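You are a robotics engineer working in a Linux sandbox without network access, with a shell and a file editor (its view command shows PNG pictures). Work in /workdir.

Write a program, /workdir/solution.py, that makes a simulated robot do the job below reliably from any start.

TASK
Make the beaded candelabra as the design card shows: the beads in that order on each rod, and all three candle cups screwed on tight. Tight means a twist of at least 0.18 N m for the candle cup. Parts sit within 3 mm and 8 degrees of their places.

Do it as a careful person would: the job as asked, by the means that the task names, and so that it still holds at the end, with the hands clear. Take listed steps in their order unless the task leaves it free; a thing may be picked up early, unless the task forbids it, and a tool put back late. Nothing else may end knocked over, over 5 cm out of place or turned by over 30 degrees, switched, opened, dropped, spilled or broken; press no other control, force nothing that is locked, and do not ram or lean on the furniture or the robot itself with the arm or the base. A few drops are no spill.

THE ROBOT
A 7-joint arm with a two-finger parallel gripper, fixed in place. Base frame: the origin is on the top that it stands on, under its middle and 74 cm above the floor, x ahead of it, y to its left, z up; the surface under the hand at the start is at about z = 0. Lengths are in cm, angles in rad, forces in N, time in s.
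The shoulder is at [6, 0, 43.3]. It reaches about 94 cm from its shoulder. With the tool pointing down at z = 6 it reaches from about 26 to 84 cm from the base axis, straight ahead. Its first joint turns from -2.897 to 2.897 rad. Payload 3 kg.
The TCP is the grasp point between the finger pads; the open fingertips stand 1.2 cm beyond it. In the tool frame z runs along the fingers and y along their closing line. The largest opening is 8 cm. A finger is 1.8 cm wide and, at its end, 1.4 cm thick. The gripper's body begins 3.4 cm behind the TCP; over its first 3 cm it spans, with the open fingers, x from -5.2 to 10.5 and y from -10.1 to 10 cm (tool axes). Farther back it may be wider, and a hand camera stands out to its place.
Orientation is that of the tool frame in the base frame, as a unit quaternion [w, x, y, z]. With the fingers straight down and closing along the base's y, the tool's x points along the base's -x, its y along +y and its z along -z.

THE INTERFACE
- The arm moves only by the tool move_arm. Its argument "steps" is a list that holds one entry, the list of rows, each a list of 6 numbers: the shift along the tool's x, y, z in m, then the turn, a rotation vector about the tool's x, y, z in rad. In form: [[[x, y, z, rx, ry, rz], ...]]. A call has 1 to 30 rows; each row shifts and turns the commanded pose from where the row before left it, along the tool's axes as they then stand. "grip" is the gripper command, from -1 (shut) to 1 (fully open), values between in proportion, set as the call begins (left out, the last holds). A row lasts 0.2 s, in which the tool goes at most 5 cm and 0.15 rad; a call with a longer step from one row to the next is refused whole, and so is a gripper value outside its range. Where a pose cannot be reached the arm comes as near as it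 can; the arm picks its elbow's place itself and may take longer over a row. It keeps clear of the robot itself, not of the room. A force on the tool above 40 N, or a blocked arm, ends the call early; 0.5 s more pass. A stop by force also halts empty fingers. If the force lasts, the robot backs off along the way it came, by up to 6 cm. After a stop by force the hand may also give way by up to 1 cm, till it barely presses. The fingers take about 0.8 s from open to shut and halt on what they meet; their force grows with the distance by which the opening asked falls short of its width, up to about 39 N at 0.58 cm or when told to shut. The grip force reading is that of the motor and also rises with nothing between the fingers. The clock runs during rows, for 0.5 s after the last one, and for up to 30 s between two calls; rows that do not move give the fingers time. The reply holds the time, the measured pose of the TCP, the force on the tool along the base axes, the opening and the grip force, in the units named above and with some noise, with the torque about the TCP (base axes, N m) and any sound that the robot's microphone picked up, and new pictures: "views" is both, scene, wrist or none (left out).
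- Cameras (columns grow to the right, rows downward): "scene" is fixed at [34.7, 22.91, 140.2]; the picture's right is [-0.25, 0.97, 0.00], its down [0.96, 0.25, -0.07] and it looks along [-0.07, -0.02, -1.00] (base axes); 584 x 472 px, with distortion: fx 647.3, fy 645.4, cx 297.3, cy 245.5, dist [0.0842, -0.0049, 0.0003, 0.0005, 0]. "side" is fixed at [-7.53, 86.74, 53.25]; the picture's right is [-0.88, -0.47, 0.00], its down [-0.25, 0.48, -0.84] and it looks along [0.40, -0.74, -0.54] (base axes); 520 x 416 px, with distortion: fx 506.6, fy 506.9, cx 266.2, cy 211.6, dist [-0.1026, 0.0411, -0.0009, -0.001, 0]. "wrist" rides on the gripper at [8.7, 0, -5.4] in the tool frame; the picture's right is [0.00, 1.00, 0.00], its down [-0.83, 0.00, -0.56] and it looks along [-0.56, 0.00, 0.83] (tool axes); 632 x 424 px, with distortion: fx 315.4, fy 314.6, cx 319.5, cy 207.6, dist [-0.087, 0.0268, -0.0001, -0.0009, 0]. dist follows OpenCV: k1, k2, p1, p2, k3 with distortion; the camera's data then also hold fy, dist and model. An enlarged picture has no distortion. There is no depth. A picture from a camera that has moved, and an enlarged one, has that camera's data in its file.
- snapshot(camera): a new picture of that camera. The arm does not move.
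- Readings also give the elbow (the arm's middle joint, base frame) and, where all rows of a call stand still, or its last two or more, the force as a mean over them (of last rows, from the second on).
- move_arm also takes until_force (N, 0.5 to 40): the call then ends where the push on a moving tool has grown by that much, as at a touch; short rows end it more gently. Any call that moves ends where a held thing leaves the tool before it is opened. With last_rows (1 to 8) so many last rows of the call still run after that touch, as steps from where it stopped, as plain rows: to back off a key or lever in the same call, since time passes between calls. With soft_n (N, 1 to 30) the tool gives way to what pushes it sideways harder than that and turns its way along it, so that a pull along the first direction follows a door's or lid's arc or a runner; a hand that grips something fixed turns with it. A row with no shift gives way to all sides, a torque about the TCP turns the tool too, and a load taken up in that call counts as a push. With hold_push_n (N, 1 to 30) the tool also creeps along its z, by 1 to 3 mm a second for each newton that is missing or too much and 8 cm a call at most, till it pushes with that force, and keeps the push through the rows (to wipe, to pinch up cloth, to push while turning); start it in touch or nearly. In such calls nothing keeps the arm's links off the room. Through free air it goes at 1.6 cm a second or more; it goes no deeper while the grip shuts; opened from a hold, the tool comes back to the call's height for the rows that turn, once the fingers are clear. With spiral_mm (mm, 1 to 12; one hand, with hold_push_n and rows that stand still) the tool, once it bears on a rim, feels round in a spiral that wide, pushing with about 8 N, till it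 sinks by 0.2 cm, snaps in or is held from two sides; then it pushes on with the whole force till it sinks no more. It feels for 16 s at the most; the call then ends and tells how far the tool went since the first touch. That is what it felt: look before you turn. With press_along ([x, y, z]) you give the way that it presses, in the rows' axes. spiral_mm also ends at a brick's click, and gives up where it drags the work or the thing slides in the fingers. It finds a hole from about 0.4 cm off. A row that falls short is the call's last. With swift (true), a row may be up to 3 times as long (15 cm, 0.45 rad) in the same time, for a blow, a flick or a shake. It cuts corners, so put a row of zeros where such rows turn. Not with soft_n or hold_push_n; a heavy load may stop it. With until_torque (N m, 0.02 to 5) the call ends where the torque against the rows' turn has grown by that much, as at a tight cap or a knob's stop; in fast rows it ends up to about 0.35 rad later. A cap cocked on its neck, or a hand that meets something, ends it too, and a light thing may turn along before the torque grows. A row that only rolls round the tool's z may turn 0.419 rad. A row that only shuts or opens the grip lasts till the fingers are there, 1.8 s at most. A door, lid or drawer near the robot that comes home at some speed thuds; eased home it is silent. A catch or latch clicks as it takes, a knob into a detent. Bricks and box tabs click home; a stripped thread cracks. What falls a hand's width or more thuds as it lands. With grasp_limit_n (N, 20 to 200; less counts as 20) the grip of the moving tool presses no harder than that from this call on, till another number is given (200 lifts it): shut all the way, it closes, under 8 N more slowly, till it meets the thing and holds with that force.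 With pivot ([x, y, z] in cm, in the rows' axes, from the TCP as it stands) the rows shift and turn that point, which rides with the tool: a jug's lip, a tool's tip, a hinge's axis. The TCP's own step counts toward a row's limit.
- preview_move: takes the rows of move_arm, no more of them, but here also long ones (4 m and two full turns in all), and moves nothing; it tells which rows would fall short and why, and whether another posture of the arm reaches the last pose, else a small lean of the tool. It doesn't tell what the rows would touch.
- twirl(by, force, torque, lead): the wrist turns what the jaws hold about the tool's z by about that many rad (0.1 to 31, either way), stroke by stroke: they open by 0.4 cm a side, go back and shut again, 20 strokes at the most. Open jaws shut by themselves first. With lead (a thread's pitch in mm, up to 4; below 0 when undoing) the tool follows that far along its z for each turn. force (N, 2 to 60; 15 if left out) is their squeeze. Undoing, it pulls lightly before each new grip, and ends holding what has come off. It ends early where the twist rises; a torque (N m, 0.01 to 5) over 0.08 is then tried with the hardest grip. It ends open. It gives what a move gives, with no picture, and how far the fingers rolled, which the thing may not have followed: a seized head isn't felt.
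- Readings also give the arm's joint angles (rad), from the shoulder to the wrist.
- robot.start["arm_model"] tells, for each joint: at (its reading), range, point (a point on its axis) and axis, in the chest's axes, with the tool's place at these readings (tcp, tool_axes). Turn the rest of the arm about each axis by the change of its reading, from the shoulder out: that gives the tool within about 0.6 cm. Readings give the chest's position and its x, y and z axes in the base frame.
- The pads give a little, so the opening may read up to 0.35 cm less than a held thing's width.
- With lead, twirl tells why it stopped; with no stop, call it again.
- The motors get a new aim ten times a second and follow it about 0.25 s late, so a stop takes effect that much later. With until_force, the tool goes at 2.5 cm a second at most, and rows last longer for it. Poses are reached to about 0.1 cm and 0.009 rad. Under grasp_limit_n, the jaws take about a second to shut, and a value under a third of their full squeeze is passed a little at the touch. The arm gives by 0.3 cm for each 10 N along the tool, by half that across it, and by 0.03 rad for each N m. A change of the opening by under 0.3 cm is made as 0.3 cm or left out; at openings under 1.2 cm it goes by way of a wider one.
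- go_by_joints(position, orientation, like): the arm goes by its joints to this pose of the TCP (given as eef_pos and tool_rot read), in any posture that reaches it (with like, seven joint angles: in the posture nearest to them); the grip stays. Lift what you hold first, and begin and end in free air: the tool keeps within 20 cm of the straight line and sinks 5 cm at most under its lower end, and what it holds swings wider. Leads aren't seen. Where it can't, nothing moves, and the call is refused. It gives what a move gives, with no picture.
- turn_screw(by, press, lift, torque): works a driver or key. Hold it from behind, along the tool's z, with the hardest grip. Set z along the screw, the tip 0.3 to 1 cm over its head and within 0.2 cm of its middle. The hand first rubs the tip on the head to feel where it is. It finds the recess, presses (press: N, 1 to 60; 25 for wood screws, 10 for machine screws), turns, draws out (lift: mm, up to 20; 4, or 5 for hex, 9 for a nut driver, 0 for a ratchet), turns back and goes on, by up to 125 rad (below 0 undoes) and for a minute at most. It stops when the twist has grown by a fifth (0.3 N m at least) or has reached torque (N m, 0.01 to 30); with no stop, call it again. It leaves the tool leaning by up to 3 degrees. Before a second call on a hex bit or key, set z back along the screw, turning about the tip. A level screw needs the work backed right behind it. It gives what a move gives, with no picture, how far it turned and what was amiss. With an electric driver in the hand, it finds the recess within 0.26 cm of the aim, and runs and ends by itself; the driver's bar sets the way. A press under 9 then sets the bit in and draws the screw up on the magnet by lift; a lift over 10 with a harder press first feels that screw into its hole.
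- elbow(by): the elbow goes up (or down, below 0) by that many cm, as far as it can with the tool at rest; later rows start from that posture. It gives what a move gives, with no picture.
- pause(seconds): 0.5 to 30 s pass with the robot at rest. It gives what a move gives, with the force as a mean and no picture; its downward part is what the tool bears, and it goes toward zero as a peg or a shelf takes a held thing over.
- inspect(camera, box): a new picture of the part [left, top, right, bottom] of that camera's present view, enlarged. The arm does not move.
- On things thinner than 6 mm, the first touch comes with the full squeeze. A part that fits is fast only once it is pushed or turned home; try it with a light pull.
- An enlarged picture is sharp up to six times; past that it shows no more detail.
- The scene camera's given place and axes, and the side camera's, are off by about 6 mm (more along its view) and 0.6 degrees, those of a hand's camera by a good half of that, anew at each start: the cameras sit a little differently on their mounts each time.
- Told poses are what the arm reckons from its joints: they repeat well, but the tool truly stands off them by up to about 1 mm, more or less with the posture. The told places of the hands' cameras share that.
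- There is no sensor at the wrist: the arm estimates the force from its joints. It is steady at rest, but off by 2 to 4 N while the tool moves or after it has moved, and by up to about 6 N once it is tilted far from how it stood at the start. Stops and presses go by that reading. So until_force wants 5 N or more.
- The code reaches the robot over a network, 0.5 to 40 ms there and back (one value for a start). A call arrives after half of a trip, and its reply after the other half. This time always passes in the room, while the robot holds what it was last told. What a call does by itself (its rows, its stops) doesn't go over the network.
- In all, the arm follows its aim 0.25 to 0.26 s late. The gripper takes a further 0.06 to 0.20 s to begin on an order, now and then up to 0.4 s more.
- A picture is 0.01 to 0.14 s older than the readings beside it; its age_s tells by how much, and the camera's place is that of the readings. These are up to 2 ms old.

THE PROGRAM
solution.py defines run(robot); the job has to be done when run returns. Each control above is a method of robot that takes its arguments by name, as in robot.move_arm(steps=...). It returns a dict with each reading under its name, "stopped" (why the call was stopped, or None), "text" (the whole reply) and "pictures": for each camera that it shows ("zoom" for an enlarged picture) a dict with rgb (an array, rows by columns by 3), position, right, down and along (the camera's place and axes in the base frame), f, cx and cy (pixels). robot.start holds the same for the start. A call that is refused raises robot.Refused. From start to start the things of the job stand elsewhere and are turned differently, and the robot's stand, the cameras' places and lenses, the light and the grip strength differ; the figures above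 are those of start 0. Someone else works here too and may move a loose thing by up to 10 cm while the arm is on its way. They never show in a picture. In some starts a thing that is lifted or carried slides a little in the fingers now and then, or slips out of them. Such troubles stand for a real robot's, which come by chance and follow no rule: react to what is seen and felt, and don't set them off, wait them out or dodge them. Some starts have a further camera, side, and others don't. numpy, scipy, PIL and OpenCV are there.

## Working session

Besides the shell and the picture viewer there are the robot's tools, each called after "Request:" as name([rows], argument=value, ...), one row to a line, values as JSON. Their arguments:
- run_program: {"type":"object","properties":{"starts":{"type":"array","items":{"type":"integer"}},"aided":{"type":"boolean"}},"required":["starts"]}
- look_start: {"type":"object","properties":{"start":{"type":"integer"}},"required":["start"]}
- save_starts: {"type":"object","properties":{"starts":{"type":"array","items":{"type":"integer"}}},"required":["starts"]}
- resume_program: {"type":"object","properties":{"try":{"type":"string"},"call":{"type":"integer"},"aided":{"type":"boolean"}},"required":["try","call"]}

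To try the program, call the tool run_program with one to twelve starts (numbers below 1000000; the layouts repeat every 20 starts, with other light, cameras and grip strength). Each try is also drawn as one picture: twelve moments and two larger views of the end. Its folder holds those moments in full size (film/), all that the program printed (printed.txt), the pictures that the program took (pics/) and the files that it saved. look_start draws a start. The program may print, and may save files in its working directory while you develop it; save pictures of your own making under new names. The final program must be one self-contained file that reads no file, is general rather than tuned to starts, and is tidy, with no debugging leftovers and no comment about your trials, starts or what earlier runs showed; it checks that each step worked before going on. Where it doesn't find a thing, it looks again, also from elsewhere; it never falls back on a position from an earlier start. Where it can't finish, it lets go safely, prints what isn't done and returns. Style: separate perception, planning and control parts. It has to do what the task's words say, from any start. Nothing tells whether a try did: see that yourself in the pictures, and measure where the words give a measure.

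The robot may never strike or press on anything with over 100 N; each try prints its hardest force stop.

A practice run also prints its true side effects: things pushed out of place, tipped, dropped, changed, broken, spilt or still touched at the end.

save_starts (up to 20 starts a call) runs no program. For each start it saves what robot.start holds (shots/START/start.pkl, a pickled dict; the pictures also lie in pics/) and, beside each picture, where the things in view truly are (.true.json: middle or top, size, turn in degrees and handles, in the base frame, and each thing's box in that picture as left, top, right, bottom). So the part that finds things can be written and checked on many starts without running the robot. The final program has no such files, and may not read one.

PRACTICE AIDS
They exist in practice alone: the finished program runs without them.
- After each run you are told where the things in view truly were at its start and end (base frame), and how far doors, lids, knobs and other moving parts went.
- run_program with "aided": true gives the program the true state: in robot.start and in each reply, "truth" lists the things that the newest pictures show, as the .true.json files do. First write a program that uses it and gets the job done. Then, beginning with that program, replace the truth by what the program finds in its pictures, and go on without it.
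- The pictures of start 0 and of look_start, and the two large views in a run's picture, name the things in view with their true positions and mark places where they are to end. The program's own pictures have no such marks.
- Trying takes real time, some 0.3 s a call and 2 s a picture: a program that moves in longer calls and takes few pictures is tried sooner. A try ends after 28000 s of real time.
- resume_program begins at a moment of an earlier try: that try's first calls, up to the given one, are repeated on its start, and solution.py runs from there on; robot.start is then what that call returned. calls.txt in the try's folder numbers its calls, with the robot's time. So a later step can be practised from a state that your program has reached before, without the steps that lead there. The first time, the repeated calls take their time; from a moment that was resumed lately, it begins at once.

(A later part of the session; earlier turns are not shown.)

```bash
cd /workdir; cat src/45_world.py src/50_plans.py
```

```text
def prism_distance(sideways, above):
    """The distance to an upright prism, from those to its wall and to its top."""
    return np.where((sideways > 0) & (above > 0), np.hypot(sideways, above), np.maximum(sideways, above))


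class World:
    """All that stands on the table, and how far points in space are from it."""
    FAR = 4.0       # greater distances are not told apart

    def __init__(self, base, mats, card, clutter, parts, rods):
        self.base, self.mats, self.card, self.parts, self.rods = base, mats, card, parts, rods
        self.slack = 0.0        # how far the hand may enter the clutter's hull, which is wider than the clutter
        free = [(clutter <= z).astype(np.uint8) for z in range(32)]
        beside = [np.minimum(cv2.distanceTransform(f, cv2.DIST_L2, 5) * CELL, self.FAR) for f in free]
        self.clutter = np.array(
            [np.min([np.hypot(beside[z - k], max(k - 1, 0)) for k in range(min(z, 4) + 1)], 0)
             - np.clip(clutter - z - 0.5, 0, cv2.distanceTransform(1 - free[z], cv2.DIST_L2, 5) * CELL)
             for z in range(32)], np.float32)

    def with_slack(self, slack):
        world = copy(self)
        world.slack = slack
        return world

    def without(self, part):
        world = copy(self)
        world.parts = [other for other in self.parts if other is not part]
        return world

    def floor(self, xy, margin=0.0):
        """The height of the table, a mat or the base under points."""
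        return np.max([slab.top * (slab.outside(xy[..., :2]) < margin) for slab in (self.base, *self.mats)], 0)

    def resting_heights(self, part):
        """The least and the greatest height at which a part's middle lies if it rests on what is under it."""
        phase = np.linspace(0, 2 * np.pi, 32)[:, None, None]
        first, second = across(part.axis)
        radii, heights = SHAPES[part.kind].profile.T[..., None]
        skin = (radii * (np.cos(phase) * first + np.sin(phase) * second) + heights * part.axis).reshape(-1, 3)
        return [np.max(self.floor(part.centre + skin, margin) - skin[:, 2]) for margin in (-0.25, 0.25)]

    def pillars(self, without):
        """The rods with their loads, the loose parts and the arm's column as (place, radius, top)."""
        yield SHOULDER[:2], COLUMN_RADIUS, 52.0
        cup = SHAPES["cup"]
        for rod in self.rods:
            if rod is not without:
                seat = rod.seat(rod.beads)[2]
                yield rod.tip[:2], 1.55 if rod.beads else 0.0, seat
                if rod.has_cup:
                    yield rod.tip[:2], cup.widest, seat + 1.3
                    yield rod.tip[:2], cup.radius, seat + cup.below + cup.above
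                yield rod.tip[:2], 0.75, rod.tip[2]
        for part in self.parts:
            if part is not without:
                shape = SHAPES[part.kind]
                yield part.centre[:2], shape.widest, part.centre[2] + shape.above + 0.2

    def distance(self, points, without=None):
        """The distance of points from all but the table, the mats and one rod or part."""
        flat = points.reshape(-1, 3)
        x, y, z = np.array(flat.T, np.float32, order="C")
        index = (z, (x - GRID_ORIGIN[0]) / CELL + 0.5, (y - GRID_ORIGIN[1]) / CELL + 0.5)
        nearest = self.clutter.ravel()[np.ravel_multi_index([i.astype(int) for i in index], self.clutter.shape, "clip")]
        nearest += self.slack
        for slab in (self.base, STAND):
            near = np.flatnonzero(z < slab.top + self.FAR)
            nearest[near] = np.minimum(nearest[near], prism_distance(slab.outside(flat[near, :2]), z[near] - slab.top))
        if self.card:
            nearest = np.minimum(nearest, self.card.distance(flat))
        low, high = (np.array([extreme(x), extreme(y), extreme(z)]) for extreme in (np.min, np.max))
        for place, radius, top in self.pillars(without):
            reach = radius + self.FAR
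            if low[2] < top + self.FAR and np.all((place > low[:2] - reach) & (place < high[:2] + reach)):
                square = (x - float(place[0])) ** 2 + (y - float(place[1])) ** 2
                near = np.flatnonzero((square < reach ** 2) & (z < top + self.FAR))
                nearest[near] = np.minimum(nearest[near], prism_distance(np.sqrt(square[near]) - radius, z[near] - top))
        return nearest.reshape(points.shape[:-1])

    def above_floor(self, points, margin):
        """The height of points over what lies under them, as far as it is small."""
        heights = points[..., 2].copy()
        low = heights < BASE_TOP + 2.5
        heights[low] -= self.floor(points[low], margin)
        return heights

    def body_room(self, positions, axes):
        """For poses of the hand: the room round its body."""
        points = positions[:, None] + BODY_POINTS @ np.swapaxes(axes, 1, 2)
        return np.minimum(self.distance(points), self.above_floor(points, 0.5)).min(1)

    def finger_room(self, positions, axes, opening, target=None):
        """For poses of the hand: the room round its fingers, under them, and under them if a mat lay nearer."""
        points = positions[:, None] + finger_points(round(opening, 1)) @ np.swapaxes(axes, 1, 2)
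        return self.distance(points, target).min(1), *(self.above_floor(points, m).min(1) for m in (0.0, 0.3))

    def link_room(self, joints):
        """For rows of joint angles: the room round the forearm and the wrist."""
        positions, axes, elbows, wrists, sides = forward_kinematics(joints)
        centres = np.stack([(elbows + wrists) / 2, (elbows + 3 * wrists) / 4 + 6 * sides, wrists + 7 * sides, wrists,
                            positions - HAND_LENGTH * axes[..., 2]], 1)
        points = (centres[:, :, None] + LINK_RADIUS * spread_directions(30)[8:]).reshape(len(joints), -1, 3)
        return np.minimum(self.distance(points), points[..., 2] - MAT_TOP).min(1)

    @property
    def transit_height(self):
        """The height of the TCP at which the hand and its load pass over the candelabra."""
        return ROD_TIPS[1] + 4 + 2.5 * self.rods[1].has_cup


BEAD_PITCHES = np.radians([-36, -24, -12, -6, 0, 6, 12, 24, 36])    # how the tool may lean against a hole
CUP_PITCHES = np.radians([-18, -12, -6, 0, 6, 12, 18])
OPENING_MARGIN = 0.45
HOPELESS = 25.0                         # the cost of a step for which there is no plan
HALF_STROKE = 0.55                      # how far the hand turns either way while it screws a cup on
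SLACKS = (0, 0.8, 2, 4)                 # how far the hand may enter the clutter's hull, tried in turn
SWING_STEP = 0.8                        # the most that a joint turns in one call
BULGES = np.array(sorted(product([0], (0, -0.25, 0.25, -0.5, 0.5), [0], (0, -0.25, 0.25, -0.5, 0.6), [0],
                                 (0, -0.4, 0.4), [0]), key=np.linalg.norm))     # detours of the joints
ROD_VIEWS = np.array([[0, -3.0, 7.5], [0, 1.5, 5.5]])       # where the camera sights a tip, in the tool frame


def pitches_for(kind):
    return CUP_PITCHES if kind == "cup" else BEAD_PITCHES


@dataclass
class Hold:
    """How a part sits between the fingers, in the tool frame. The axis points toward the wrist."""
    kind: str
    centre: np.ndarray
    axis: np.ndarray

    @property
    def threadable(self):
        return angle_between(self.axis, -TOOL_Z) < pitches_for(self.kind)[-1] + 0.12 and abs(self.axis[1]) < 0.35

    @property
    def mouth(self):
        """The lower end of its hole."""
        return self.centre - SHAPES[self.kind].below * self.axis

    @staticmethod
    def pitched(kind, pitch):
        return Hold(kind, 0.7 * TOOL_Z, np.array([np.sin(pitch), 0, -np.cos(pitch)]))

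    @staticmethod
    def of(kind, pose, centre, axis):
        axis = axis @ pose.axes
        return Hold(kind, pose.to_tool(centre), -axis if kind != "cup" and axis[2] > 0 else axis)


@dataclass
class Plan:
    """A pose to come down to from above, and the joint angles with which to set out."""
    pose: Pose
    joints: np.ndarray = None
    cost: float = 0.0
    shift: np.ndarray = None        # for a slide: how far the hand goes on from there


def crowding(room, least, ample):
    """A cost that grows from nothing at ample room and is infinite below the least."""
    return np.where(room < least, np.inf, 3 * ramp(room, ample, least) ** 2)


def posture_costs(world, joints):
    """How awkward rows of joint angles are."""
    margin = np.minimum(joints - JOINT_LOW, JOINT_HIGH - joints)
    return (crowding(margin, 0.02, np.array([0.3, 0.3, 0.3, 0.1, 0.3, 0.2, 0.8])).sum(1) / 2
            + crowding(world.link_room(joints), -1.0, 3.0) + 1.5 * crowding(shoulder_room(joints), 0.0, 3.5)
            + crowding(forward_kinematics(joints).elbows[:, 2], 35, 60)
            + 0.35 * np.abs(joints[:, 2]) + 0.2 * np.abs(joints[:, 4]))


def choose_posture(world, pose, now, refused, height):
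    """The best joint angles above a pose from which the arm can sink to it, and their cost."""
    low, high = inverse_kinematics(pose), inverse_kinematics(pose.raised_to(max(height, world.transit_height)))
    if not len(low) or not len(high):
        return None, np.inf
    change = np.abs(high[:, None] - low)[..., [0, 2, 4, 5, 6]].sum(-1)
    costs = np.min(posture_costs(world, low) + 0.2 * change + np.where(change > 3.5, np.inf, 0), 1)
    costs += 0.5 * posture_costs(world, high) + 0.04 * np.abs(high - now).sum(1)
    for plan in refused:
        if plan.joints is not None and np.linalg.norm(plan.pose.position - pose.position) < 4:
            costs += 1.5 * ramp(np.abs(high - plan.joints)[:, :5].max(1), 1.0, 0.3)
    return high[np.argmin(costs)], costs.min()


def best_plan(world, positions, axes, costs, opening, target, now, refused, height=0.0):
    """The cheapest of many poses, counting the room for the hand and the posture of the arm."""
    for plan in refused:
        near = np.linalg.norm(positions - plan.pose.position, axis=1) < 3
        costs = costs + near * ramp(turn_between(axes, plan.pose.axes), 0.6, 0.15) * (4 if plan.joints is None else 0.7)
    order = np.argsort(costs)
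    best, postures, bound = Plan(None, None, np.inf), {}, np.inf
    for batch in np.array_split(order, np.arange(300, len(order), 300)):
        if not costs[batch[0]] < bound:
            break
        beside, below, by_edge = world.finger_room(positions[batch], axes[batch], opening, target)
        totals = costs[batch] + crowding(beside, 0.08, 0.9) + 0.15 * crowding(below, 0.08, 0.5) + 2 * (by_edge < 0)
        batch, totals = batch[totals < bound], totals[totals < bound]
        if len(batch):
            totals += crowding(world.body_room(positions[batch], axes[batch]), 0.3, 2.2)
        for i in np.argsort(totals):
            if not totals[i] < bound:
                break
            pose = Pose(positions[batch[i]], axes[batch[i]])
            key = np.rint(np.append(pose.axes * 6, pose.position / 4)).astype(int).tobytes()
            if key not in postures:
                postures[key] = choose_posture(world, pose, now, refused, height)
            joints, cost = postures[key]
            if totals[i] + cost < best.cost:
                best = Plan(pose, joints, totals[i] + cost)
            bound = best.cost - 0.3 - 0.7 * min(min(c for _, c in postures.values()), 3)
    return best if best.pose else None


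def with_least_slack(world, slacks, planner):
    """The plan that enters the clutter's hull no further than it must."""
    for slack in slacks:
        plan = planner(world.with_slack(slack))
        if plan:
            return replace(plan, cost=plan.cost + 2 * slack)
    return None


def grasp_frames(part):
    """Tool axes that close on a part across its hole or, where it lies on its side, any way."""
    level = unit(np.cross(part.axis, UP)) if part.axis[2] < 0.9995 else TOOL_X
    spin = np.radians(np.arange(0, 360, 5))
    closing = turn(np.outer(spin, part.axis)) @ level
    if part.kind in ("teal", "green") and part.axis[2] < 0.9:
        closing = np.concatenate([closing, turn(np.outer(spin[::2], UP)) @ level])
    if part.kind == "blue" and part.axis[2] < 0.35:
        closing = np.concatenate([closing, [part.axis, -part.axis]])
    closing = closing[np.abs(closing[:, 2]) < 0.45]
    steepest = unit(closing * closing[:, 2:] - UP)
    along_hole = np.arctan2(np.cross(steepest, closing) @ part.axis, -steepest @ part.axis)
    leans = np.column_stack([np.tile(np.radians(np.arange(-55, 56, 5)), (len(closing), 1)), along_hole])[..., None]
    z = np.cos(leans) * steepest[:, None] + np.sin(leans) * np.cross(closing, steepest)[:, None]
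    y = np.broadcast_to(closing[:, None], z.shape)
    frames = np.stack([np.cross(y, z), y, z], -1).reshape(-1, 3, 3)
    return frames[frames[:, 2, 2] < -0.5]


def grasp_opening(kind):
    return 2 * (max(SHAPES[kind].radius, SHAPES[kind].above) + OPENING_MARGIN)


def plan_grasp(world, part, onward, now, refused, like=None):
    """The best way to grip a part: at best so that it can be threaded at once, at the costs `onward`."""
    shape, axes, pitches = SHAPES[part.kind], grasp_frames(part), pitches_for(part.kind)
    held = part.axis @ axes
    if part.kind != "cup":
        held *= -np.sign(held[:, 2:] + 1e-9)
    pitch, skew = np.arctan2(held[:, 0], -held[:, 2]), np.abs(held[:, 1])
    direct = (np.abs(pitch) < pitches[-1] + 0.05) & (skew < 0.1)
    rights_itself = (pitch > np.radians(-42)) & (pitch < np.radians(66)) & (skew < 0.25)
    detour = np.where(rights_itself, 4, 9) if part.axis[2] < 0.9995 else 7
    costs = np.where(direct, np.interp(pitch, pitches, onward - onward.min()), detour) + 5 * np.minimum(pitch ** 2, 0.5)
    costs += 6 * (skew > 0.7)
    costs += 1.5 * (1 + axes[:, 2, 2]) + 8 * axes[:, 2, 1] ** 2
    costs += ramp(pitch, -0.15, -0.5) * direct      # leaning that way hides the hole from the camera
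    if like:
        costs += np.minimum(4 * turn_between(axes, like.axes), 1.5)
    if part.kind == "cup":
        contacts = np.zeros((1, 3))
        costs[np.abs(pitch) > 1.35] = np.inf
    else:
        depths = [d for d in (0.35, 0.6, 0.75, 0.85, 0.95) if d + shape.above > 1.25]
        contacts = np.array([[x, 0, z] for x in (0, -0.3, 0.3, -0.55, 0.55) for z in depths])
    positions = part.centre + 0.6 * part.axis * (part.kind == "cup") - np.einsum("nij,cj->nci", axes, contacts)
    costs = costs[:, None] + 5 * contacts[:, 0] ** 2 + 0.6 * (contacts[:, 2] - contacts[:, 2].min())
    costs += 3 * (contacts[:, 2] > 0.9)
    return with_least_slack(world, SLACKS, lambda roomier: best_plan(
        roomier, positions.reshape(-1, 3), np.repeat(axes, len(contacts), 0), costs.ravel(),
        grasp_opening(part.kind), part, now, refused))


def grasp_cost(world, part, now):
    """How awkward it would be to grip a bead that lay so."""
    plan = plan_grasp(world, part, np.zeros(len(BEAD_PITCHES)), now, [])
    return min(plan.cost, HOPELESS) if plan else HOPELESS


def headings(count):
    """Level unit vectors, evenly all the way round."""
    return turn(np.outer(np.arange(count) * 2 * np.pi / count, UP)) @ TOOL_X


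def all_round(axes, step):
    """Tool axes turned about the upright in steps of so many degrees."""
    return (turn(np.outer(np.radians(np.arange(0, 360, step)), UP))[:, None] @ axes).reshape(-1, 3, 3)


def leaning(pitches):
    return DOWN @ turn(np.outer(pitches, TOOL_Y))


def plan_look(world, point, now, refused):
    """A pose at the height of transit in which the tool points at a place."""
    axes = all_round(leaning(np.radians([0, 15, -15, 30, -30])), 20)
    positions = point + axes[..., 2] * (world.transit_height + 1 - point[2]) / axes[:, 2:, 2]
    return best_plan(world.with_slack(2), positions, axes, 10 * (1 + axes[:, 2, 2]), 4.0, None, now, refused)


def plan_glance(world, part, onward, now, refused):
    """A pose that points at a part from the height of transit, if possible with the axes for gripping it."""
    plan = plan_grasp(world, part, onward, now, refused)
    if plan and plan.pose.axes[2, 2] < -0.8:
        station = plan.pose.drawn_back_to(world.transit_height)
        if path_clearance(world, station.position[None], station.axes[None])[0] > 1.5:
            return plan
    return plan_look(world, part.centre, now, refused)


def slide_goals(world, part, now):
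    """The shifts along which a bead is free to slide, each with the cost of gripping it at their end."""
    shape, level = SHAPES[part.kind], world.floor(part.centre, -0.3)
    room, goals = min(world.distance(part.centre[None])[0], shape.widest + 0.3), []
    for shift in np.concatenate([length * headings(16) for length in (3.0, 6.0)]):
        track = part.centre + np.linspace(0.3, 1, 6)[:, None] * shift
        floors = world.floor(track, 0.9)
        if world.distance(track).min() >= room and floors.max() <= level and floors[-1] == world.floor(track[-1], -1):
            end = Part(part.kind, np.append(track[-1, :2], floors[-1] + shape.below))
            goals.append((shift, grasp_cost(world, end, now) + 0.2 * np.linalg.norm(shift)))
    return sorted(goals, key=lambda goal: goal[1])[:8]


def plan_slide(world, part, goals, now, refused):
    """The pose in which the shut fingers bear on a bead once it lies flat, with the shift to a better place."""
    leans = np.radians([[roll, pitch, 0] for roll in (0, 12, -12, 24, -24) for pitch in range(-50, 51, 10)])
    axes = all_round(DOWN @ turn(leans), 15)
    lowest = FINGER_REACH * TOOL_Z - np.sign(axes[:, 2].round(1)) * [0.9, 1.4, 0]
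    top = np.append(part.centre[:2], world.floor(part.centre, -0.3) + 2 * SHAPES[part.kind].above)
    positions = top - np.einsum("nij,nj->ni", axes, lowest)
    failed = [unit(plan.shift) for plan in refused if plan.joints is None and plan.shift is not None
              and np.linalg.norm((plan.pose.position - top)[:2]) < 3.5]

    def cheapest(roomier):
        plans = []
        for shift, cost in goals:
            costs = (cost + sum(5 + 3 * (unit(shift) @ way > 0.8) for way in failed) + 15 * (1 + axes[:, 2, 2])
                     + crowding(roomier.body_room(positions + shift, axes), 0.3, 2.2)
                     + crowding(roomier.finger_room(positions + shift, axes, 0.0)[0], 0.08, 0.9))
            plan = best_plan(roomier, positions, axes, costs, 0.0, None, now, refused)
            if plan and len(inverse_kinematics(plan.pose.moved(shift))):
                plans.append(replace(plan, shift=shift))
        return min(plans, key=lambda plan: plan.cost, default=None)

    return with_least_slack(world, SLACKS[:-1], cheapest)


def upright_frames(hold, step):
    """Tool axes, all the way round, with which a held part stands upright."""
    return all_round(DOWN @ turn_onto(hold.axis, -TOOL_Z), step)


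def sweep_costs(world, positions, axes):
    """The cost of the room that the hand has at both ends of a screwing stroke."""
    return sum(crowding(world.body_room(positions, turn(side * 1.1 * HALF_STROKE * UP) @ axes), 0.3, 2.2) / 2
               for side in (-1, 1))


def plan_threading(world, rod, hold, now, refused):
    """The pose in which to let go of a part on a rod."""
    deepest = min(rod.bare - 0.15, 2.6) if hold.kind != "cup" else rod.bare
    depths = np.array([d for d in (deepest, 1.8, 1.1) if d <= deepest])
    axes = upright_frames(hold, 7.5)
    positions = (rod.tip - axes @ hold.mouth)[:, None] - depths[:, None] * UP
    costs = np.tile(0.6 * (deepest - depths), len(axes))
    for tip in ROD_VIEWS:
        costs += np.repeat(crowding(world.body_room(rod.tip - axes @ tip, axes), 0.3, 1.5), len(depths))
    positions, axes = positions.reshape(-1, 3), np.repeat(axes, len(depths), 0)
    if hold.kind == "cup":
        costs += sweep_costs(world, positions, axes)
    return best_plan(world, positions, axes, costs, grasp_opening(hold.kind), rod, now, refused,
                     rod.tip[2] + ROD_VIEWS[0, 2])


def onward_costs(world, rod, now, refused):
    """For each pitch at which the rod's next part may be held: the cost of threading it."""
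    kind = rod.top_part.kind
    plans = [plan_threading(world, rod, Hold.pitched(kind, pitch), now, refused) for pitch in pitches_for(kind)]
    return np.array([min(plan.cost, HOPELESS) if plan else HOPELESS for plan in plans])


def plan_turning(world, rod, grip, now, refused):
    """The pose about which the hand turns to screw a cup on."""
    axes = all_round(leaning(CUP_PITCHES), 10)
    positions = np.tile(rod.top_part.centre + grip.height * UP, (len(axes), 1))
    costs = 30 * (1 + axes[:, 2, 2]) + sweep_costs(world, positions, axes)
    return best_plan(world, positions, axes, costs, grip.opening, rod, now, refused)


def free_spots(world, near, count):
    """Level places on or near the mats with room round them, the best first."""
    xy = GRID[::8, ::8].reshape(-1, 2)
    xy = xy[(world.floor(xy, 3.0) == world.floor(xy, -3.0)) & (world.floor(xy, 12.0) > 0)]
    spots = np.column_stack([xy, world.floor(xy)])
    ring = np.concatenate([r * spread_directions(24)[:12] for r in (1.0, 4.0, 8.0)]) + UP
    reach = np.linalg.norm(xy - SHOULDER[:2], axis=1)
    costs = (3 * np.mean(ramp(world.distance(spots[:, None] + ring), 4, 0), 1) + 3 * ramp(np.abs(reach - 44), 8, 30)
             + crowding(world.distance(spots + UP), 3.0, 4.0) + 0.015 * np.linalg.norm(xy - near[:2], axis=1)
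             + 0.7 * (spots[:, 2] == 0) + 9 * (spots[:, 2] > MAT_TOP))
    chosen = []
    while len(chosen) < count and costs.min() < np.inf:
        chosen.append((spots[np.argmin(costs)], costs.min()))
        costs[np.linalg.norm(spots - chosen[-1][0], axis=1) < 5] = np.inf
    return chosen


def plan_set_down(world, hold, near, now, refused):
    """The pose in which to put a part on a free spot: upright or else lying so that the next grip can right it."""
    frames = np.concatenate([all_round(leaning(np.radians(np.arange(-30, 56, 2.5))), 15), upright_frames(hold, 15)])
    shape, axes = SHAPES[hold.kind], frames @ hold.axis
    tilt = axis_gap(hold.kind, axes, UP)
    fingertips = (finger_points(3.0) @ np.swapaxes(frames, 1, 2))[..., 2].min(1)
    offsets = -frames @ hold.centre
    offsets[:, 2] = np.maximum(offsets[:, 2] + shape.depth(axes[:, 2]), 0.12 - fingertips)
    spots = free_spots(world, near, 6)

    def cheapest(costs_at):
        return best_plan(world, np.concatenate([spot + offsets for spot, _ in spots]),
                         np.tile(frames, (len(spots), 1, 1)),
                         np.concatenate([costs_at(spot) + cost + 1 + frames[:, 2, 2] for spot, cost in spots]),
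                         grasp_opening(hold.kind), None, now, refused)

    def standing(_):
        return np.where(tilt < 0.38, 25 * tilt ** 2, np.inf)

    def lying(spot):
        ways = headings(12)[:6]
        regrip = np.array([grasp_cost(world, Part(hold.kind, spot + shape.widest * UP, axis=way), now)
                           if hold.kind == "blue" else 0.0 for way in ways])
        return regrip[np.argmax(np.abs(axes @ ways.T), 1)] + 4 * np.abs(tilt - (CUP_LEAN if hold.kind == "cup" else np.pi / 2))

    return cheapest(standing) or cheapest(lying) if spots else None


def path_clearance(world, positions, axes):
    """For the poses along a path: the room that the hand and a load in it have."""
    return np.min([world.body_room(positions, axes), *world.finger_room(positions, axes, 4.0),
                   world.distance(positions + 2 * axes[..., 2])], 0)


def nearest_posture(pose, like):
    joints = inverse_kinematics(pose, 240)
    return joints[np.argmin(np.sum((joints - like) ** 2, 1))] if len(joints) else None


def joint_path(stops, step):
    """Joint angles from the first stop through the others, with no joint turning more than a step between two."""
    legs = zip(stops, stops[1:])
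    return np.concatenate([np.linspace(a, b, int(np.abs(b - a).max() / step) + 2)[1:] for a, b in legs])


def posture_above(pose, joints, height):
    """The joint angles after a straight rise to a height, or None if the arm cannot follow all the way."""
    for level in np.append(np.arange(pose.position[2], height, 3.0)[1:], height):
        joints = nearest_posture(pose.raised_to(level), joints)
        if joints is None or shoulder_room(joints[None])[0] < -0.5:
            return None
    return joints


def tightness(world, path):
    """How far a path of joint angles falls short of ample room; only near its ends may it be as tight as they are."""
    positions, axes = forward_kinematics(path)[:2]
    over_base = np.where(world.base.outside(positions[:, :2]) < 18, positions[:, 2] - world.transit_height + 3.5, 9)
    rooms = np.min([path_clearance(world, positions, axes), world.link_room(path) + 1.5, over_base], 0)
    ample = np.min([room + 0.25 * np.linalg.norm(positions - end, axis=1) for room, end in (
        (rooms[0], positions[0]), (max(rooms[-1], -SLACKS[-1]), positions[-1]))], 0, initial=3)
    return np.inf if np.any(rooms < np.minimum(ample, 1.5) - 0.3) else np.max(ample - rooms, initial=0)


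def arch(first, last, bulge):
    """Joint angles from the first to the last, which leave the even way by a bulge in the middle."""
    share = np.linspace(0, 1, int(np.abs(last - first).max() / SWING_STEP) + 2 + bulge.any())[:, None]
    return np.clip(first + share * (last - first) + np.sin(np.pi * share) * bulge, JOINT_LOW, JOINT_HIGH)


def plan_transit(world, start, now, goal, joints):
    """The poses above start and goal between which the joints can turn freely and the angles on the way, or None."""
    best, least = None, np.inf
    for rise in (0, 3, 6, 10, 14, 18):
        height = world.transit_height + rise
        first = now if start.position[2] > height - 0.5 else posture_above(start, now, height)
        last = posture_above(goal, joints, height)
        if first is None or last is None:
            continue
        for bulge in BULGES:
            cost = 0.05 * rise + 1.5 * np.linalg.norm(bulge)
            if cost > least:
                break
            stops = arch(first, last, bulge)
            path = np.vstack([first, joint_path(stops, 0.06)])
            cost += max(1.9 - shoulder_room(path).min(), 0)
            if cost < least and (cost := cost + tightness(world, path)) < least:
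                best, least = (start.raised_to(height), goal.raised_to(height), stops[1:]), cost
    return best


def survey_poses():
    """Two arcs of places from which the hand camera sees the whole table."""
    arcs = [(a, 22, 0, 14) for a in range(-80, 101, 15)] + [(a, 46, np.pi, 19) for a in range(100, -81, -20)]
    for azimuth, reach, facing, pitch in arcs:
        heading = turn(UP * np.radians(azimuth))
        axes = heading @ turn(UP * facing) @ turn(TOOL_Y * np.radians(pitch)) @ DOWN
        yield Pose(SHOULDER + heading @ [reach, 0, -1.3] - axes @ CAMERA_PLACE, axes)
```

```bash
cd /workdir; cat src/60_arm.py; cat dev/debug.py; cat dev/build.sh
```

```text
# ======================================================================================
# Control
# ======================================================================================

STILL = [0.0] * 6
FAST_TURN = 0.145       # rad a row
TOUCH_N, SLIDE_N, BUMP_N, STRAIN_N = 6, 7, 9, 14
LIGHT_GRIP_N, HARD_GRIP_N = 20, 200


class Setback(Exception):
    """A step did not work. The job goes on after a fresh look at the table."""


class Arm:
    """The robot's controls in terms of poses. Rows start from the commanded pose, kept in `aim`."""

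    def __init__(self, robot):
        self.robot, self.reading = robot, robot.start
        self.aim, self.shut = self.pose, False

    @property
    def pose(self):
        turned = Rotation.from_quat(np.roll(self.reading["tool_rot"], -1))
        return Pose(np.array(self.reading["eef_pos"], float), turned.as_matrix())

    @property
    def joints(self):
        return np.array(self.reading["joint angles"], float)

    @property
    def holding(self):
        return self.shut and self.reading["finger_gap"] > 0.5

    def run(self, rows, **options):
        try:
            self.reading = self.robot.move_arm(steps=[rows], **options)
        except self.robot.Refused as refusal:
            raise Setback(f"a move was refused: {refusal}") from refusal
        return not self.reading["stopped"]

    @staticmethod
    def rows(start, goal, step, angle=0.1):
        shift = goal.position - start.position
        spin = Rotation.from_matrix(start.axes.T @ goal.axes).as_rotvec()
        count = int(max(1, np.ceil(np.linalg.norm(shift) / step), np.ceil(np.linalg.norm(spin) / angle)))
        return [[*map(float, shift @ start.axes @ turn(spin * i / count) / count / 100), *map(float, spin / count)]
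                for i in range(count)]

    def can_reach(self, *poses):
        """Whether straight moves lead through these poses."""
        rows = [row for a, b in zip((self.aim, *poses), poses) for row in self.rows(a, b, 20)]
        return len(rows) <= 30 and "would fall short" not in self.robot.preview_move(steps=[rows])

    def move(self, goal, step=3.0, angle=0.1, **options):
        """Goes straight to a pose, by `step` cm and `angle` rad a row. Tells whether it got there."""
        start, rows = self.aim, self.rows(self.aim, goal, step, angle)
        arrived = all(self.run(rows[i:i + 30], **options) for i in range(0, len(rows), 30))
        if not arrived:
            way = unit(goal.position - start.position)
            on_line = start.moved(way * ((self.pose.position - start.position) @ way))
            goal = on_line if "row's line" in self.reading["stopped"] else self.pose
        self.take_aim(goal)
        return arrived

    def take_aim(self, expected):
        pose = self.pose
        near = np.linalg.norm(pose.position - expected.position) < 0.35
        self.aim = expected if near and turn_between(pose.axes, expected.axes) < 0.03 else pose

    def creep(self, goal, way, halts):
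        """Comes up to a pose from the side `way`, taking out the arm's own error at each halt."""
        correction = np.zeros(3)
        for distance in halts:
            wanted = goal.moved(distance * way)
            if not self.move(wanted.moved(correction), 0.5 if distance > 1.0 else 0.2, until_force=TOUCH_N):
                return False
            correction = self.aim.position - self.pose.position
        return True

    def swing(self, goal, stops):
        """Goes to a pose by turning the joints evenly from stop to stop. Tells whether the arm took that way."""
        path = joint_path([self.joints, *stops], SWING_STEP)
        poses = [*map(Pose, *forward_kinematics(path)[:2])][:-1] + [goal]
        for pose, like in zip(poses, path):
            try:
                self.reading = self.robot.go_by_joints(
                    position=pose.position.tolist(), like=like.tolist(),
                    orientation=np.roll(Rotation.from_matrix(pose.axes).as_quat(), 1).tolist())
            except self.robot.Refused:
                return False
            self.take_aim(pose)
            if self.reading["stopped"]:
                raise Setback("the arm was stopped on its way: " + self.reading["stopped"])
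        return True

    def draw(self, shift):
        """Presses the fingertips on what they touch and keeps that push through a level shift."""
        goal = self.aim.moved(shift)
        self.run([STILL] * 4 + self.rows(self.aim, goal, 0.26), hold_push_n=SLIDE_N, until_force=3 * SLIDE_N,
                 press_along=(-UP @ goal.axes).tolist())
        self.aim = self.pose

    def settle(self):
        self.run([STILL])

    def open(self, opening):
        self.shut = False
        self.run([STILL], grip=float(min(opening / 4 - 1, 1)))

    def close(self, force=LIGHT_GRIP_N):
        self.shut = True
        self.run([STILL], grip=-1, grasp_limit_n=force)

    def screw(self, angle, rate=FAST_TURN, **options):
        """Turns along the thread. Returns how far it got."""
        start = self.aim
        goal = start.spun(angle).moved(-angle * THREAD_PITCH / (2 * np.pi) * UP)
        self.move(goal, angle=rate, until_force=STRAIN_N, **options)
        return turn_between(start.axes, self.aim.axes)

    def twist_after(self, angle):
        """Turns a short step along the thread and reads the twist."""
        self.screw(angle)
        return self.reading["moment"][2]

    def wring(self, angle, torque, idle):
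        """Turns in short steps till the twist is that much over its idle reading. Returns the most it met."""
        twists, most = [0.0] * 4, 0.0
        for _ in range(int(angle / 0.07)):
            twists.append(self.twist_after(0.07) - idle)
            most = max(most, np.mean(twists[-4:]))
            if self.reading["stopped"]:
                return 0.0
            if most > torque:
                break
        return most


class Camera:
    """The hand camera, with its colours and its mount as learnt from the first pictures."""

    def __init__(self, arm):
        self.arm, self.palette, self.mount = arm, None, np.zeros(6)
        self.last = self.last_pose = None

    def picture(self):
        self.arm.settle()
        self.last, self.last_pose = self.arm.robot.snapshot(camera="wrist")["pictures"]["wrist"], self.arm.pose
        return self.last

    def box(self, point, radius):
        """The part of the present view that shows a ball, or None if it is out of view."""
        view, point = View(self.last, self.mount), self.last_pose.to_base(self.arm.pose.to_tool(point))
        if view.depth(point) < 0.6 * np.linalg.norm(point - view.origin):
            return None
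        pixel, half = view.project(point), max(radius * view.focal[0] / view.depth(point), 35)
        size, halves = np.array(view.rgb.shape[1::-1]) - 1, np.array([1.5, 1]) * half
        if np.any(pixel < 0.6 * half) or np.any(pixel > size - 0.6 * half):
            return None
        corner = np.clip(pixel - halves, 0, np.maximum(size - 2 * halves, 0))
        return [*corner.tolist(), *np.minimum(corner + 2 * halves, size).tolist()]

    def zoom(self, point, radius, kind=None):
        """An enlarged picture of a place, made ready for fitting."""
        self.arm.settle()
        box = self.box(point, radius)
        if box is None:
            raise Setback("the place to look at is out of view")
        view = View(self.arm.robot.inspect(camera="wrist", box=box)["pictures"]["zoom"], self.mount)
        return Evidence(view, point, self.palette.classes(view.rgb)[kind] if kind else None)




# ---- development only ----
import pickle, time, functools, traceback
np.set_printoptions(precision=2, suppress=True, linewidth=200)
DBG = dict(n=0, calls=0, job=None)
def say(*a):
    j = DBG['job']; print('[%d %.0fs]' % (DBG['calls'], j.arm.reading['clock']), *a)
def wrap(owner, name, after=None, before=None):
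    f = owner[name] if isinstance(owner, dict) else getattr(owner, name)
    def g(*a, **k):
        pre = before(*a, **k) if before else None
        t = time.process_time(); r = f(*a, **k); DBG['dt'] = time.process_time() - t; DBG['pre'] = pre
        if after: after(r, *a, **k)
        return r
    if isinstance(owner, dict): owner[name] = g
    else: setattr(owner, name, g)
G = globals()
def keep(tag, **d):
    DBG['n'] += 1; name = 'd%03d_%s.pkl' % (DBG['n'], tag); pickle.dump(d, open(name, 'wb')); return name[:4]
def pack(e):
    v = e.view; return dict(origin=v.origin, axes=v.axes, focal=v.focal, centre=v.centre, png=cv2.imencode('.jpg', v.rgb, [1, 97, cv2.IMWRITE_JPEG_SAMPLING_FACTOR, 0x111111])[1])
def _fit(r, kind, ev, guess, axes, span, likely=None):
    j = DBG['job']
    n = keep('fit', kind=kind, views=[pack(e) for e in ev], guess=guess, axes=axes, span=span, cast=j.camera.palette.cast, centre=r.centre, axis=r.axis, sightings=r.sightings, pose=(j.arm.pose.position, j.arm.pose.axes), held=j.arm.holding, gap=j.arm.reading['finger_gap'], score=r.score)
    say(n, 'fit', kind, 'n%d' % len(ev), 'c', r.centre, 'd', r.centre - guess, 'ax', r.axis, 'sc %.2f' % r.score, '%.1fs' % DBG['dt'])
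wrap(G, 'fit_part', _fit)
def _rod(r, e, rod, span):
    n = keep('rod', views=[pack(e)], tip=rod.tip.copy(), beads=rod.beads, design=rod.design, span=span, found=r[0][1])
    say(n, 'rod', triangulate([r[0]], rod.tip[2], 1.), 'sc %.2f' % r[1], 'free', triangulate([DBG.get('ls', r[0]), r[0]], None, 1.) if span < .5 else ''); DBG['ls'] = r[0]
wrap(G, 'fit_rod', _rod)
def _plan(name):
    def h(r, world, *a, **k):
        if DBG.get('quiet'): return
        if r is None: say(name, 'NONE', '%.1fs' % DBG['dt']); return
        A = r.pose.axes
        say(name, r.pose.position, 'yaw %.0f pitch %.0f roll %.0f' % tuple(np.degrees([np.arctan2(-A[0, 1], A[1, 1]), np.arcsin(A[2, 0]), np.arcsin(A[2, 1])])), 'cost %.1f' % r.cost, 'q', r.joints.round(1), '%.1fs' % DBG['dt'])
    wrap(G, name, h)
for _n in ('plan_grasp', 'plan_threading', 'plan_set_down', 'plan_look', 'plan_turning', 'plan_slide'): _plan(_n)
def _hold(r, j):
    say('hold', j.hold.centre, j.hold.axis, 'was', DBG['pre'].centre, DBG['pre'].axis, 'gap', j.arm.reading['finger_gap'])
wrap(Job, 'examine_hold', _hold, lambda j: j.hold)
def _creep(r, arm, goal, way, halts):
    say('creep', r, 'left', arm.pose.position - goal.position, 'of %.2f' % halts[-1], 'F', arm.reading['ft_force'], 'tilt %.3f' % turn_between(arm.pose.axes, goal.axes))
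wrap(Arm, 'creep', _creep)
wrap(Job, 'turn_cup', lambda r, j, rod, g, m: say('stroke %.1f' % rod.turned, rod.seated, rod.tight, m.position, j.arm.joints.round(1), 'F', DBG.get('F')))
wrap(Arm, 'screw', lambda r, arm, *a, **k: DBG.update(F=(arm.reading['ft_force'], arm.reading['moment'][2], arm.reading['gripper_force'], (arm.reading['stopped'] or '')[17:35])))
wrap(Arm, 'twist_after', lambda r, arm, a: DBG.setdefault('tw', []).append(r))
wrap(Arm, 'wring', lambda r, arm, a, t, idle: (say('WRING %.2f' % r, 'idle %.2f' % idle, np.array(DBG['tw']) - idle), DBG['tw'].clear()))
wrap(G, 'grasp_cost', lambda r, *a: DBG.update(quiet=0), lambda *a: DBG.update(quiet=1))
wrap(Job, 'slide', lambda r, j, p, w: say('SLID', r, 'worth %.1f' % w, DBG.pop('from'), '->', p.centre), lambda j, p, w: DBG.update({'from': p.centre.copy()}))
wrap(Job, 'fetch', before=lambda j, rod: say('==== fetch', rod.top_part.kind, rod.name))
wrap(G, 'onward_costs', lambda r, *a: (DBG.update(quiet=0), say('onward', r.round(1))), lambda *a: DBG.update(quiet=1))
def _int(r, j, pics):
    say('base', r.base.centre, '%.1f' % np.degrees(r.base.yaw), 'sc %.2f' % r.base.score, 'mount', j.camera.mount, ' '.join('%s(%.0f,%.0f)%.2f' % (p.kind, *p.centre[:2], p.score) for p in r.parts), '%.1fs' % DBG['dt'])
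wrap(Job, 'interpret', _int, lambda j, pics: keep('survey', pics=[dict(p) for p in pics]))
class Spy:
    def __init__(s, r): s.r = r; s.start = r.start; s.Refused = r.Refused
    def __getattr__(s, n):
        def f(**k):
            try: r = getattr(s.r, n)(**k)
            except s.r.Refused as e:
                DBG['calls'] += 1; say('REFUSED', n, str(e)[:200]); raise
            DBG['calls'] += 1
            odd = [t for t in r['text'].split('\n') if not t.startswith(('clock', 'eef_pos', 'tool_rot', 'ft_force', 'moment', 'finger_gap', 'gripper_force', 'joint', 'elbow', 'chest', 'mean force', 'every row', 'fingers rolled', 'strokes', 'stops so far', 'hardest press'))]
            if n not in ('snapshot', 'inspect', 'twirl') and odd and 'changed by as much' not in odd[0] and 'torque grew' not in odd[0]: say('!!', n, r.get('eef_pos'), r.get('ft_force'), r.get('finger_gap'), [o[:230] for o in odd])
            return r
        return f
wrap(Job, '__init__', lambda r, j, robot: DBG.update(job=j))
_print = print
def print(*a):
    if a[0] == 'Setback:':
        _print('[%d %.0fs]' % (DBG['calls'], DBG['job'].arm.reading['clock']), end=' ')
        if not isinstance(a[1], Setback): _print(traceback.format_exc())
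    _print(*a)
_run = run
def run(robot):
    try: _run(Spy(robot))
    except Exception: print(traceback.format_exc())
    print(' ' * 2000 + 'END')
#!/bin/bash
# build.sh [extra files...]: debug build; "final" gives the plain program
cd /workdir; cat src/*.py > solution.py
if [ "$1" != final ]; then cat dev/debug.py "$@" >> solution.py; fi
python3 -m py_compile solution.py && wc -l solution.py
```

```bash
cd /workdir; for s in 3 13 14 16; do echo "== $s"; grep -E '!!|Setback|REFUSED|SLID|NONE|plan_slide|creep|fit' runs/031_start$s/printed.txt | cut -c1-210 | head -40; done; cat tmp/x_slide.py
```

```text
== 3
[87 82s] d002 fit gold n1 c [ 22.05 -35.94   0.87] d [ 0.05 -0.19  0.42] ax [ 0.01 -0.58  0.81] sc 2.03 0.6s
[87 82s] plan_slide [ 22.79 -35.02   2.56] yaw 125 pitch 49 roll -11 cost 20.5 q [-1.6  0.1  0.3  2.8  2.7  0.7  0.3] 0.6s
[97 102s] creep False left [-0.01 -0.14  0.49] of 0.00 F [-0.5, 0.2, 0.1] tilt 0.003
[101 112s] SLID True worth 60.0 [ 22.06 -35.92   0.9 ] -> [ 16.92 -33.81   0.45]
[111 124s] d003 fit gold n1 c [ 16.9  -34.52   1.06] d [-0.02 -0.71  0.61] ax [ 0.19 -0.86  0.48] sc 0.06 0.4s
[111 124s] Setback: the gold part is not where it was
== 13
[86 76s] d002 fit purple n1 c [24.06 -2.97  0.81] d [-0.19  0.03  0.26] ax [0.05 0.15 0.99] sc 1.98 0.4s
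[86 76s] plan_slide [24.06 -1.84  2.52] yaw 180 pitch 0 roll -12 cost 5.7 q [-0.6  0.1  0.   2.9 -2.6 -0.3 -1.1] 1.4s
[93 115s] creep False left [ 0.   -0.1   0.34] of 0.00 F [0.2, -1.2, 2.4] tilt 0.002
[97 123s] SLID True worth 60.0 [24.06 -2.97  0.81] -> [25.16 -0.18  0.55]
[102 127s] d003 fit purple n1 c [24.98 -0.51  0.51] d [-0.17 -0.33 -0.04] ax [ 0.04 -0.    1.  ] sc 2.00 0.5s
[112 138s] d004 fit gold n1 c [27.9  30.11  0.98] d [0.15 0.11 0.53] ax [ 0.02 -0.52  0.86] sc 2.20 0.4s
[112 138s] plan_slide [27.9  29.43  2.19] yaw 90 pitch 10 roll 0 cost 1.7 q [ 0.9  0.1  0.   2.7 -0.2  0.5 -0.4] 1.0s
[117 150s] creep False left [-0.02 -0.03  0.61] of 0.00 F [0.4, -2.7, 2.8] tilt 0.006
[121 158s] SLID True worth 60.0 [27.9  30.11  0.98] -> [25.67 28.06  0.45]
[132 169s] d005 fit gold n1 c [26.4  27.81  0.63] d [ 0.73 -0.25  0.18] ax [-0.39 -0.88  0.25] sc 0.01 0.4s
[132 169s] Setback: the gold part is not where it was
== 14
[78 67s] plan_grasp NONE 1.7s
[86 77s] d002 fit gold n1 c [ 22.63 -22.73   0.81] d [0.13 0.02 0.36] ax [-0.46  0.02  0.89] sc 2.13 0.5s
[86 77s] plan_slide [ 22.6  -22.71   2.05] yaw -90 pitch 0 roll 0 cost 8.0 q [-1.6  0.3  0.8  2.6  2.6 -0.4 -1.9] 1.3s
[92 95s] creep False left [-0.    0.04  0.79] of 0.00 F [-0.3, -0.4, 0.3] tilt 0.005
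[96 105s] SLID True worth 60.0 [ 22.6  -22.71   0.93] -> [ 18.34 -18.44   0.45]
[101 108s] d003 fit gold n1 c [ 18.68 -19.29   0.61] d [ 0.34 -0.85  0.16] ax [-0.03  0.    1.  ] sc 2.30 0.5s
[114 124s] d004 fit purple n1 c [26.79 -3.35  0.96] d [ 0.04 -0.1   0.41] ax [-0.01  0.46  0.89] sc 1.90 0.4s
[114 124s] plan_slide [27.11 -2.09  2.65] yaw 134 pitch -10 roll -12 cost 4.5 q [-0.8  0.2  0.3  2.8 -2.6 -0.4 -0.3] 1.8s
[123 144s] creep False left [-0.04  0.07  0.37] of 0.00 F [1.8, 1.0, 2.1] tilt 0.006
[127 152s] SLID True worth 60.0 [26.79 -3.35  1.17] -> [27.99 -0.73  0.55]
[134 158s] d005 fit purple n1 c [27.69 -1.2   0.51] d [-0.3  -0.47 -0.04] ax [-0.01 -0.05  1.  ] sc 1.98 0.5s
[136 159s] !! move_arm [28.19, -2.31, 26.04] [0.5, -0.6, -0.6] 4.0 ['out of reach, approached as far as the arm can: row 2 (row 2: joint 5, 6 at its end (1 is at the shoulder); short by 1.3 cm and 0.0 rad)']
== 16
[89 83s] d002 fit gold n1 c [ 33.18 -24.92   0.76] d [-0.07 -0.17  0.31] ax [-0.   -0.57  0.82] sc 2.00 0.6s
[89 83s] plan_slide [ 33.2  -24.8    2.36] yaw 60 pitch 40 roll 0 cost 13.6 q [-0.8  0.1  0.3  2.7 -1.2  0.8 -0.5] 0.6s
[96 100s] creep False left [ 0.01 -0.02  0.68] of 0.00 F [-1.2, -3.1, 2.6] tilt 0.005
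[100 111s] SLID True worth 60.0 [ 33.18 -24.84   0.89] -> [ 38.71 -27.21   0.45]
[108 118s] d003 fit gold n1 c [ 37.6  -26.94   0.52] d [-1.11  0.27  0.07] ax [ 0.69  0.72 -0.09] sc 0.46 0.5s
[108 118s] Setback: the gold part is not where it was
[111 122s] plan_grasp NONE 1.7s
[118 130s] d004 fit gold n1 c [26.63 30.17  0.77] d [ 0.13 -0.08  0.32] ax [-0.02 -0.57  0.82] sc 2.15 0.4s
[118 130s] plan_slide [26.56 29.48  2.19] yaw 90 pitch 10 roll 0 cost 2.0 q [ 1.2  0.1 -0.2  2.8 -0.2  0.5 -0.4] 0.9s
[125 146s] creep False left [0.04 0.08 0.7 ] of 0.00 F [0.3, -0.3, 1.7] tilt 0.003
[129 153s] SLID True worth 60.0 [26.56 30.17  0.96] -> [24.47 28.27  0.45]
[138 163s] d005 fit gold n1 c [25.43 28.48  0.43] d [ 0.95  0.21 -0.02] ax [-0.01  0.05  1.  ] sc 2.22 0.4s


def work(j):
    j.let_go(); j.survey(); b = j.world.base.centre
    near = lambda xy: min(j.world.parts, key=lambda p: np.linalg.norm(p.centre[:2] - xy))
    places = [(22.1, -35.9), (24.2, -3), (27.9, 30.1), (22.5, -22.7), (26.8, -3.4), (33.2, -24.8), (26.6, 30.1)]
    todo = [xy for xy in places if np.linalg.norm(near(xy).centre[:2] - xy) < 0.8 and near(xy).kind in ('gold', 'purple')]
    for xy in todo[:3]:
        try:
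            p = near(xy); say('==== try', p)
            j.glance(p, np.zeros(9))
            if j.slide(p, 60):
                j.glance(p, np.zeros(9)); say('RESULT moved', p.centre[:2] - xy, p.axis)
        except Setback as e:
            print('Setback:', e); j.let_go()
Job.work = work
```

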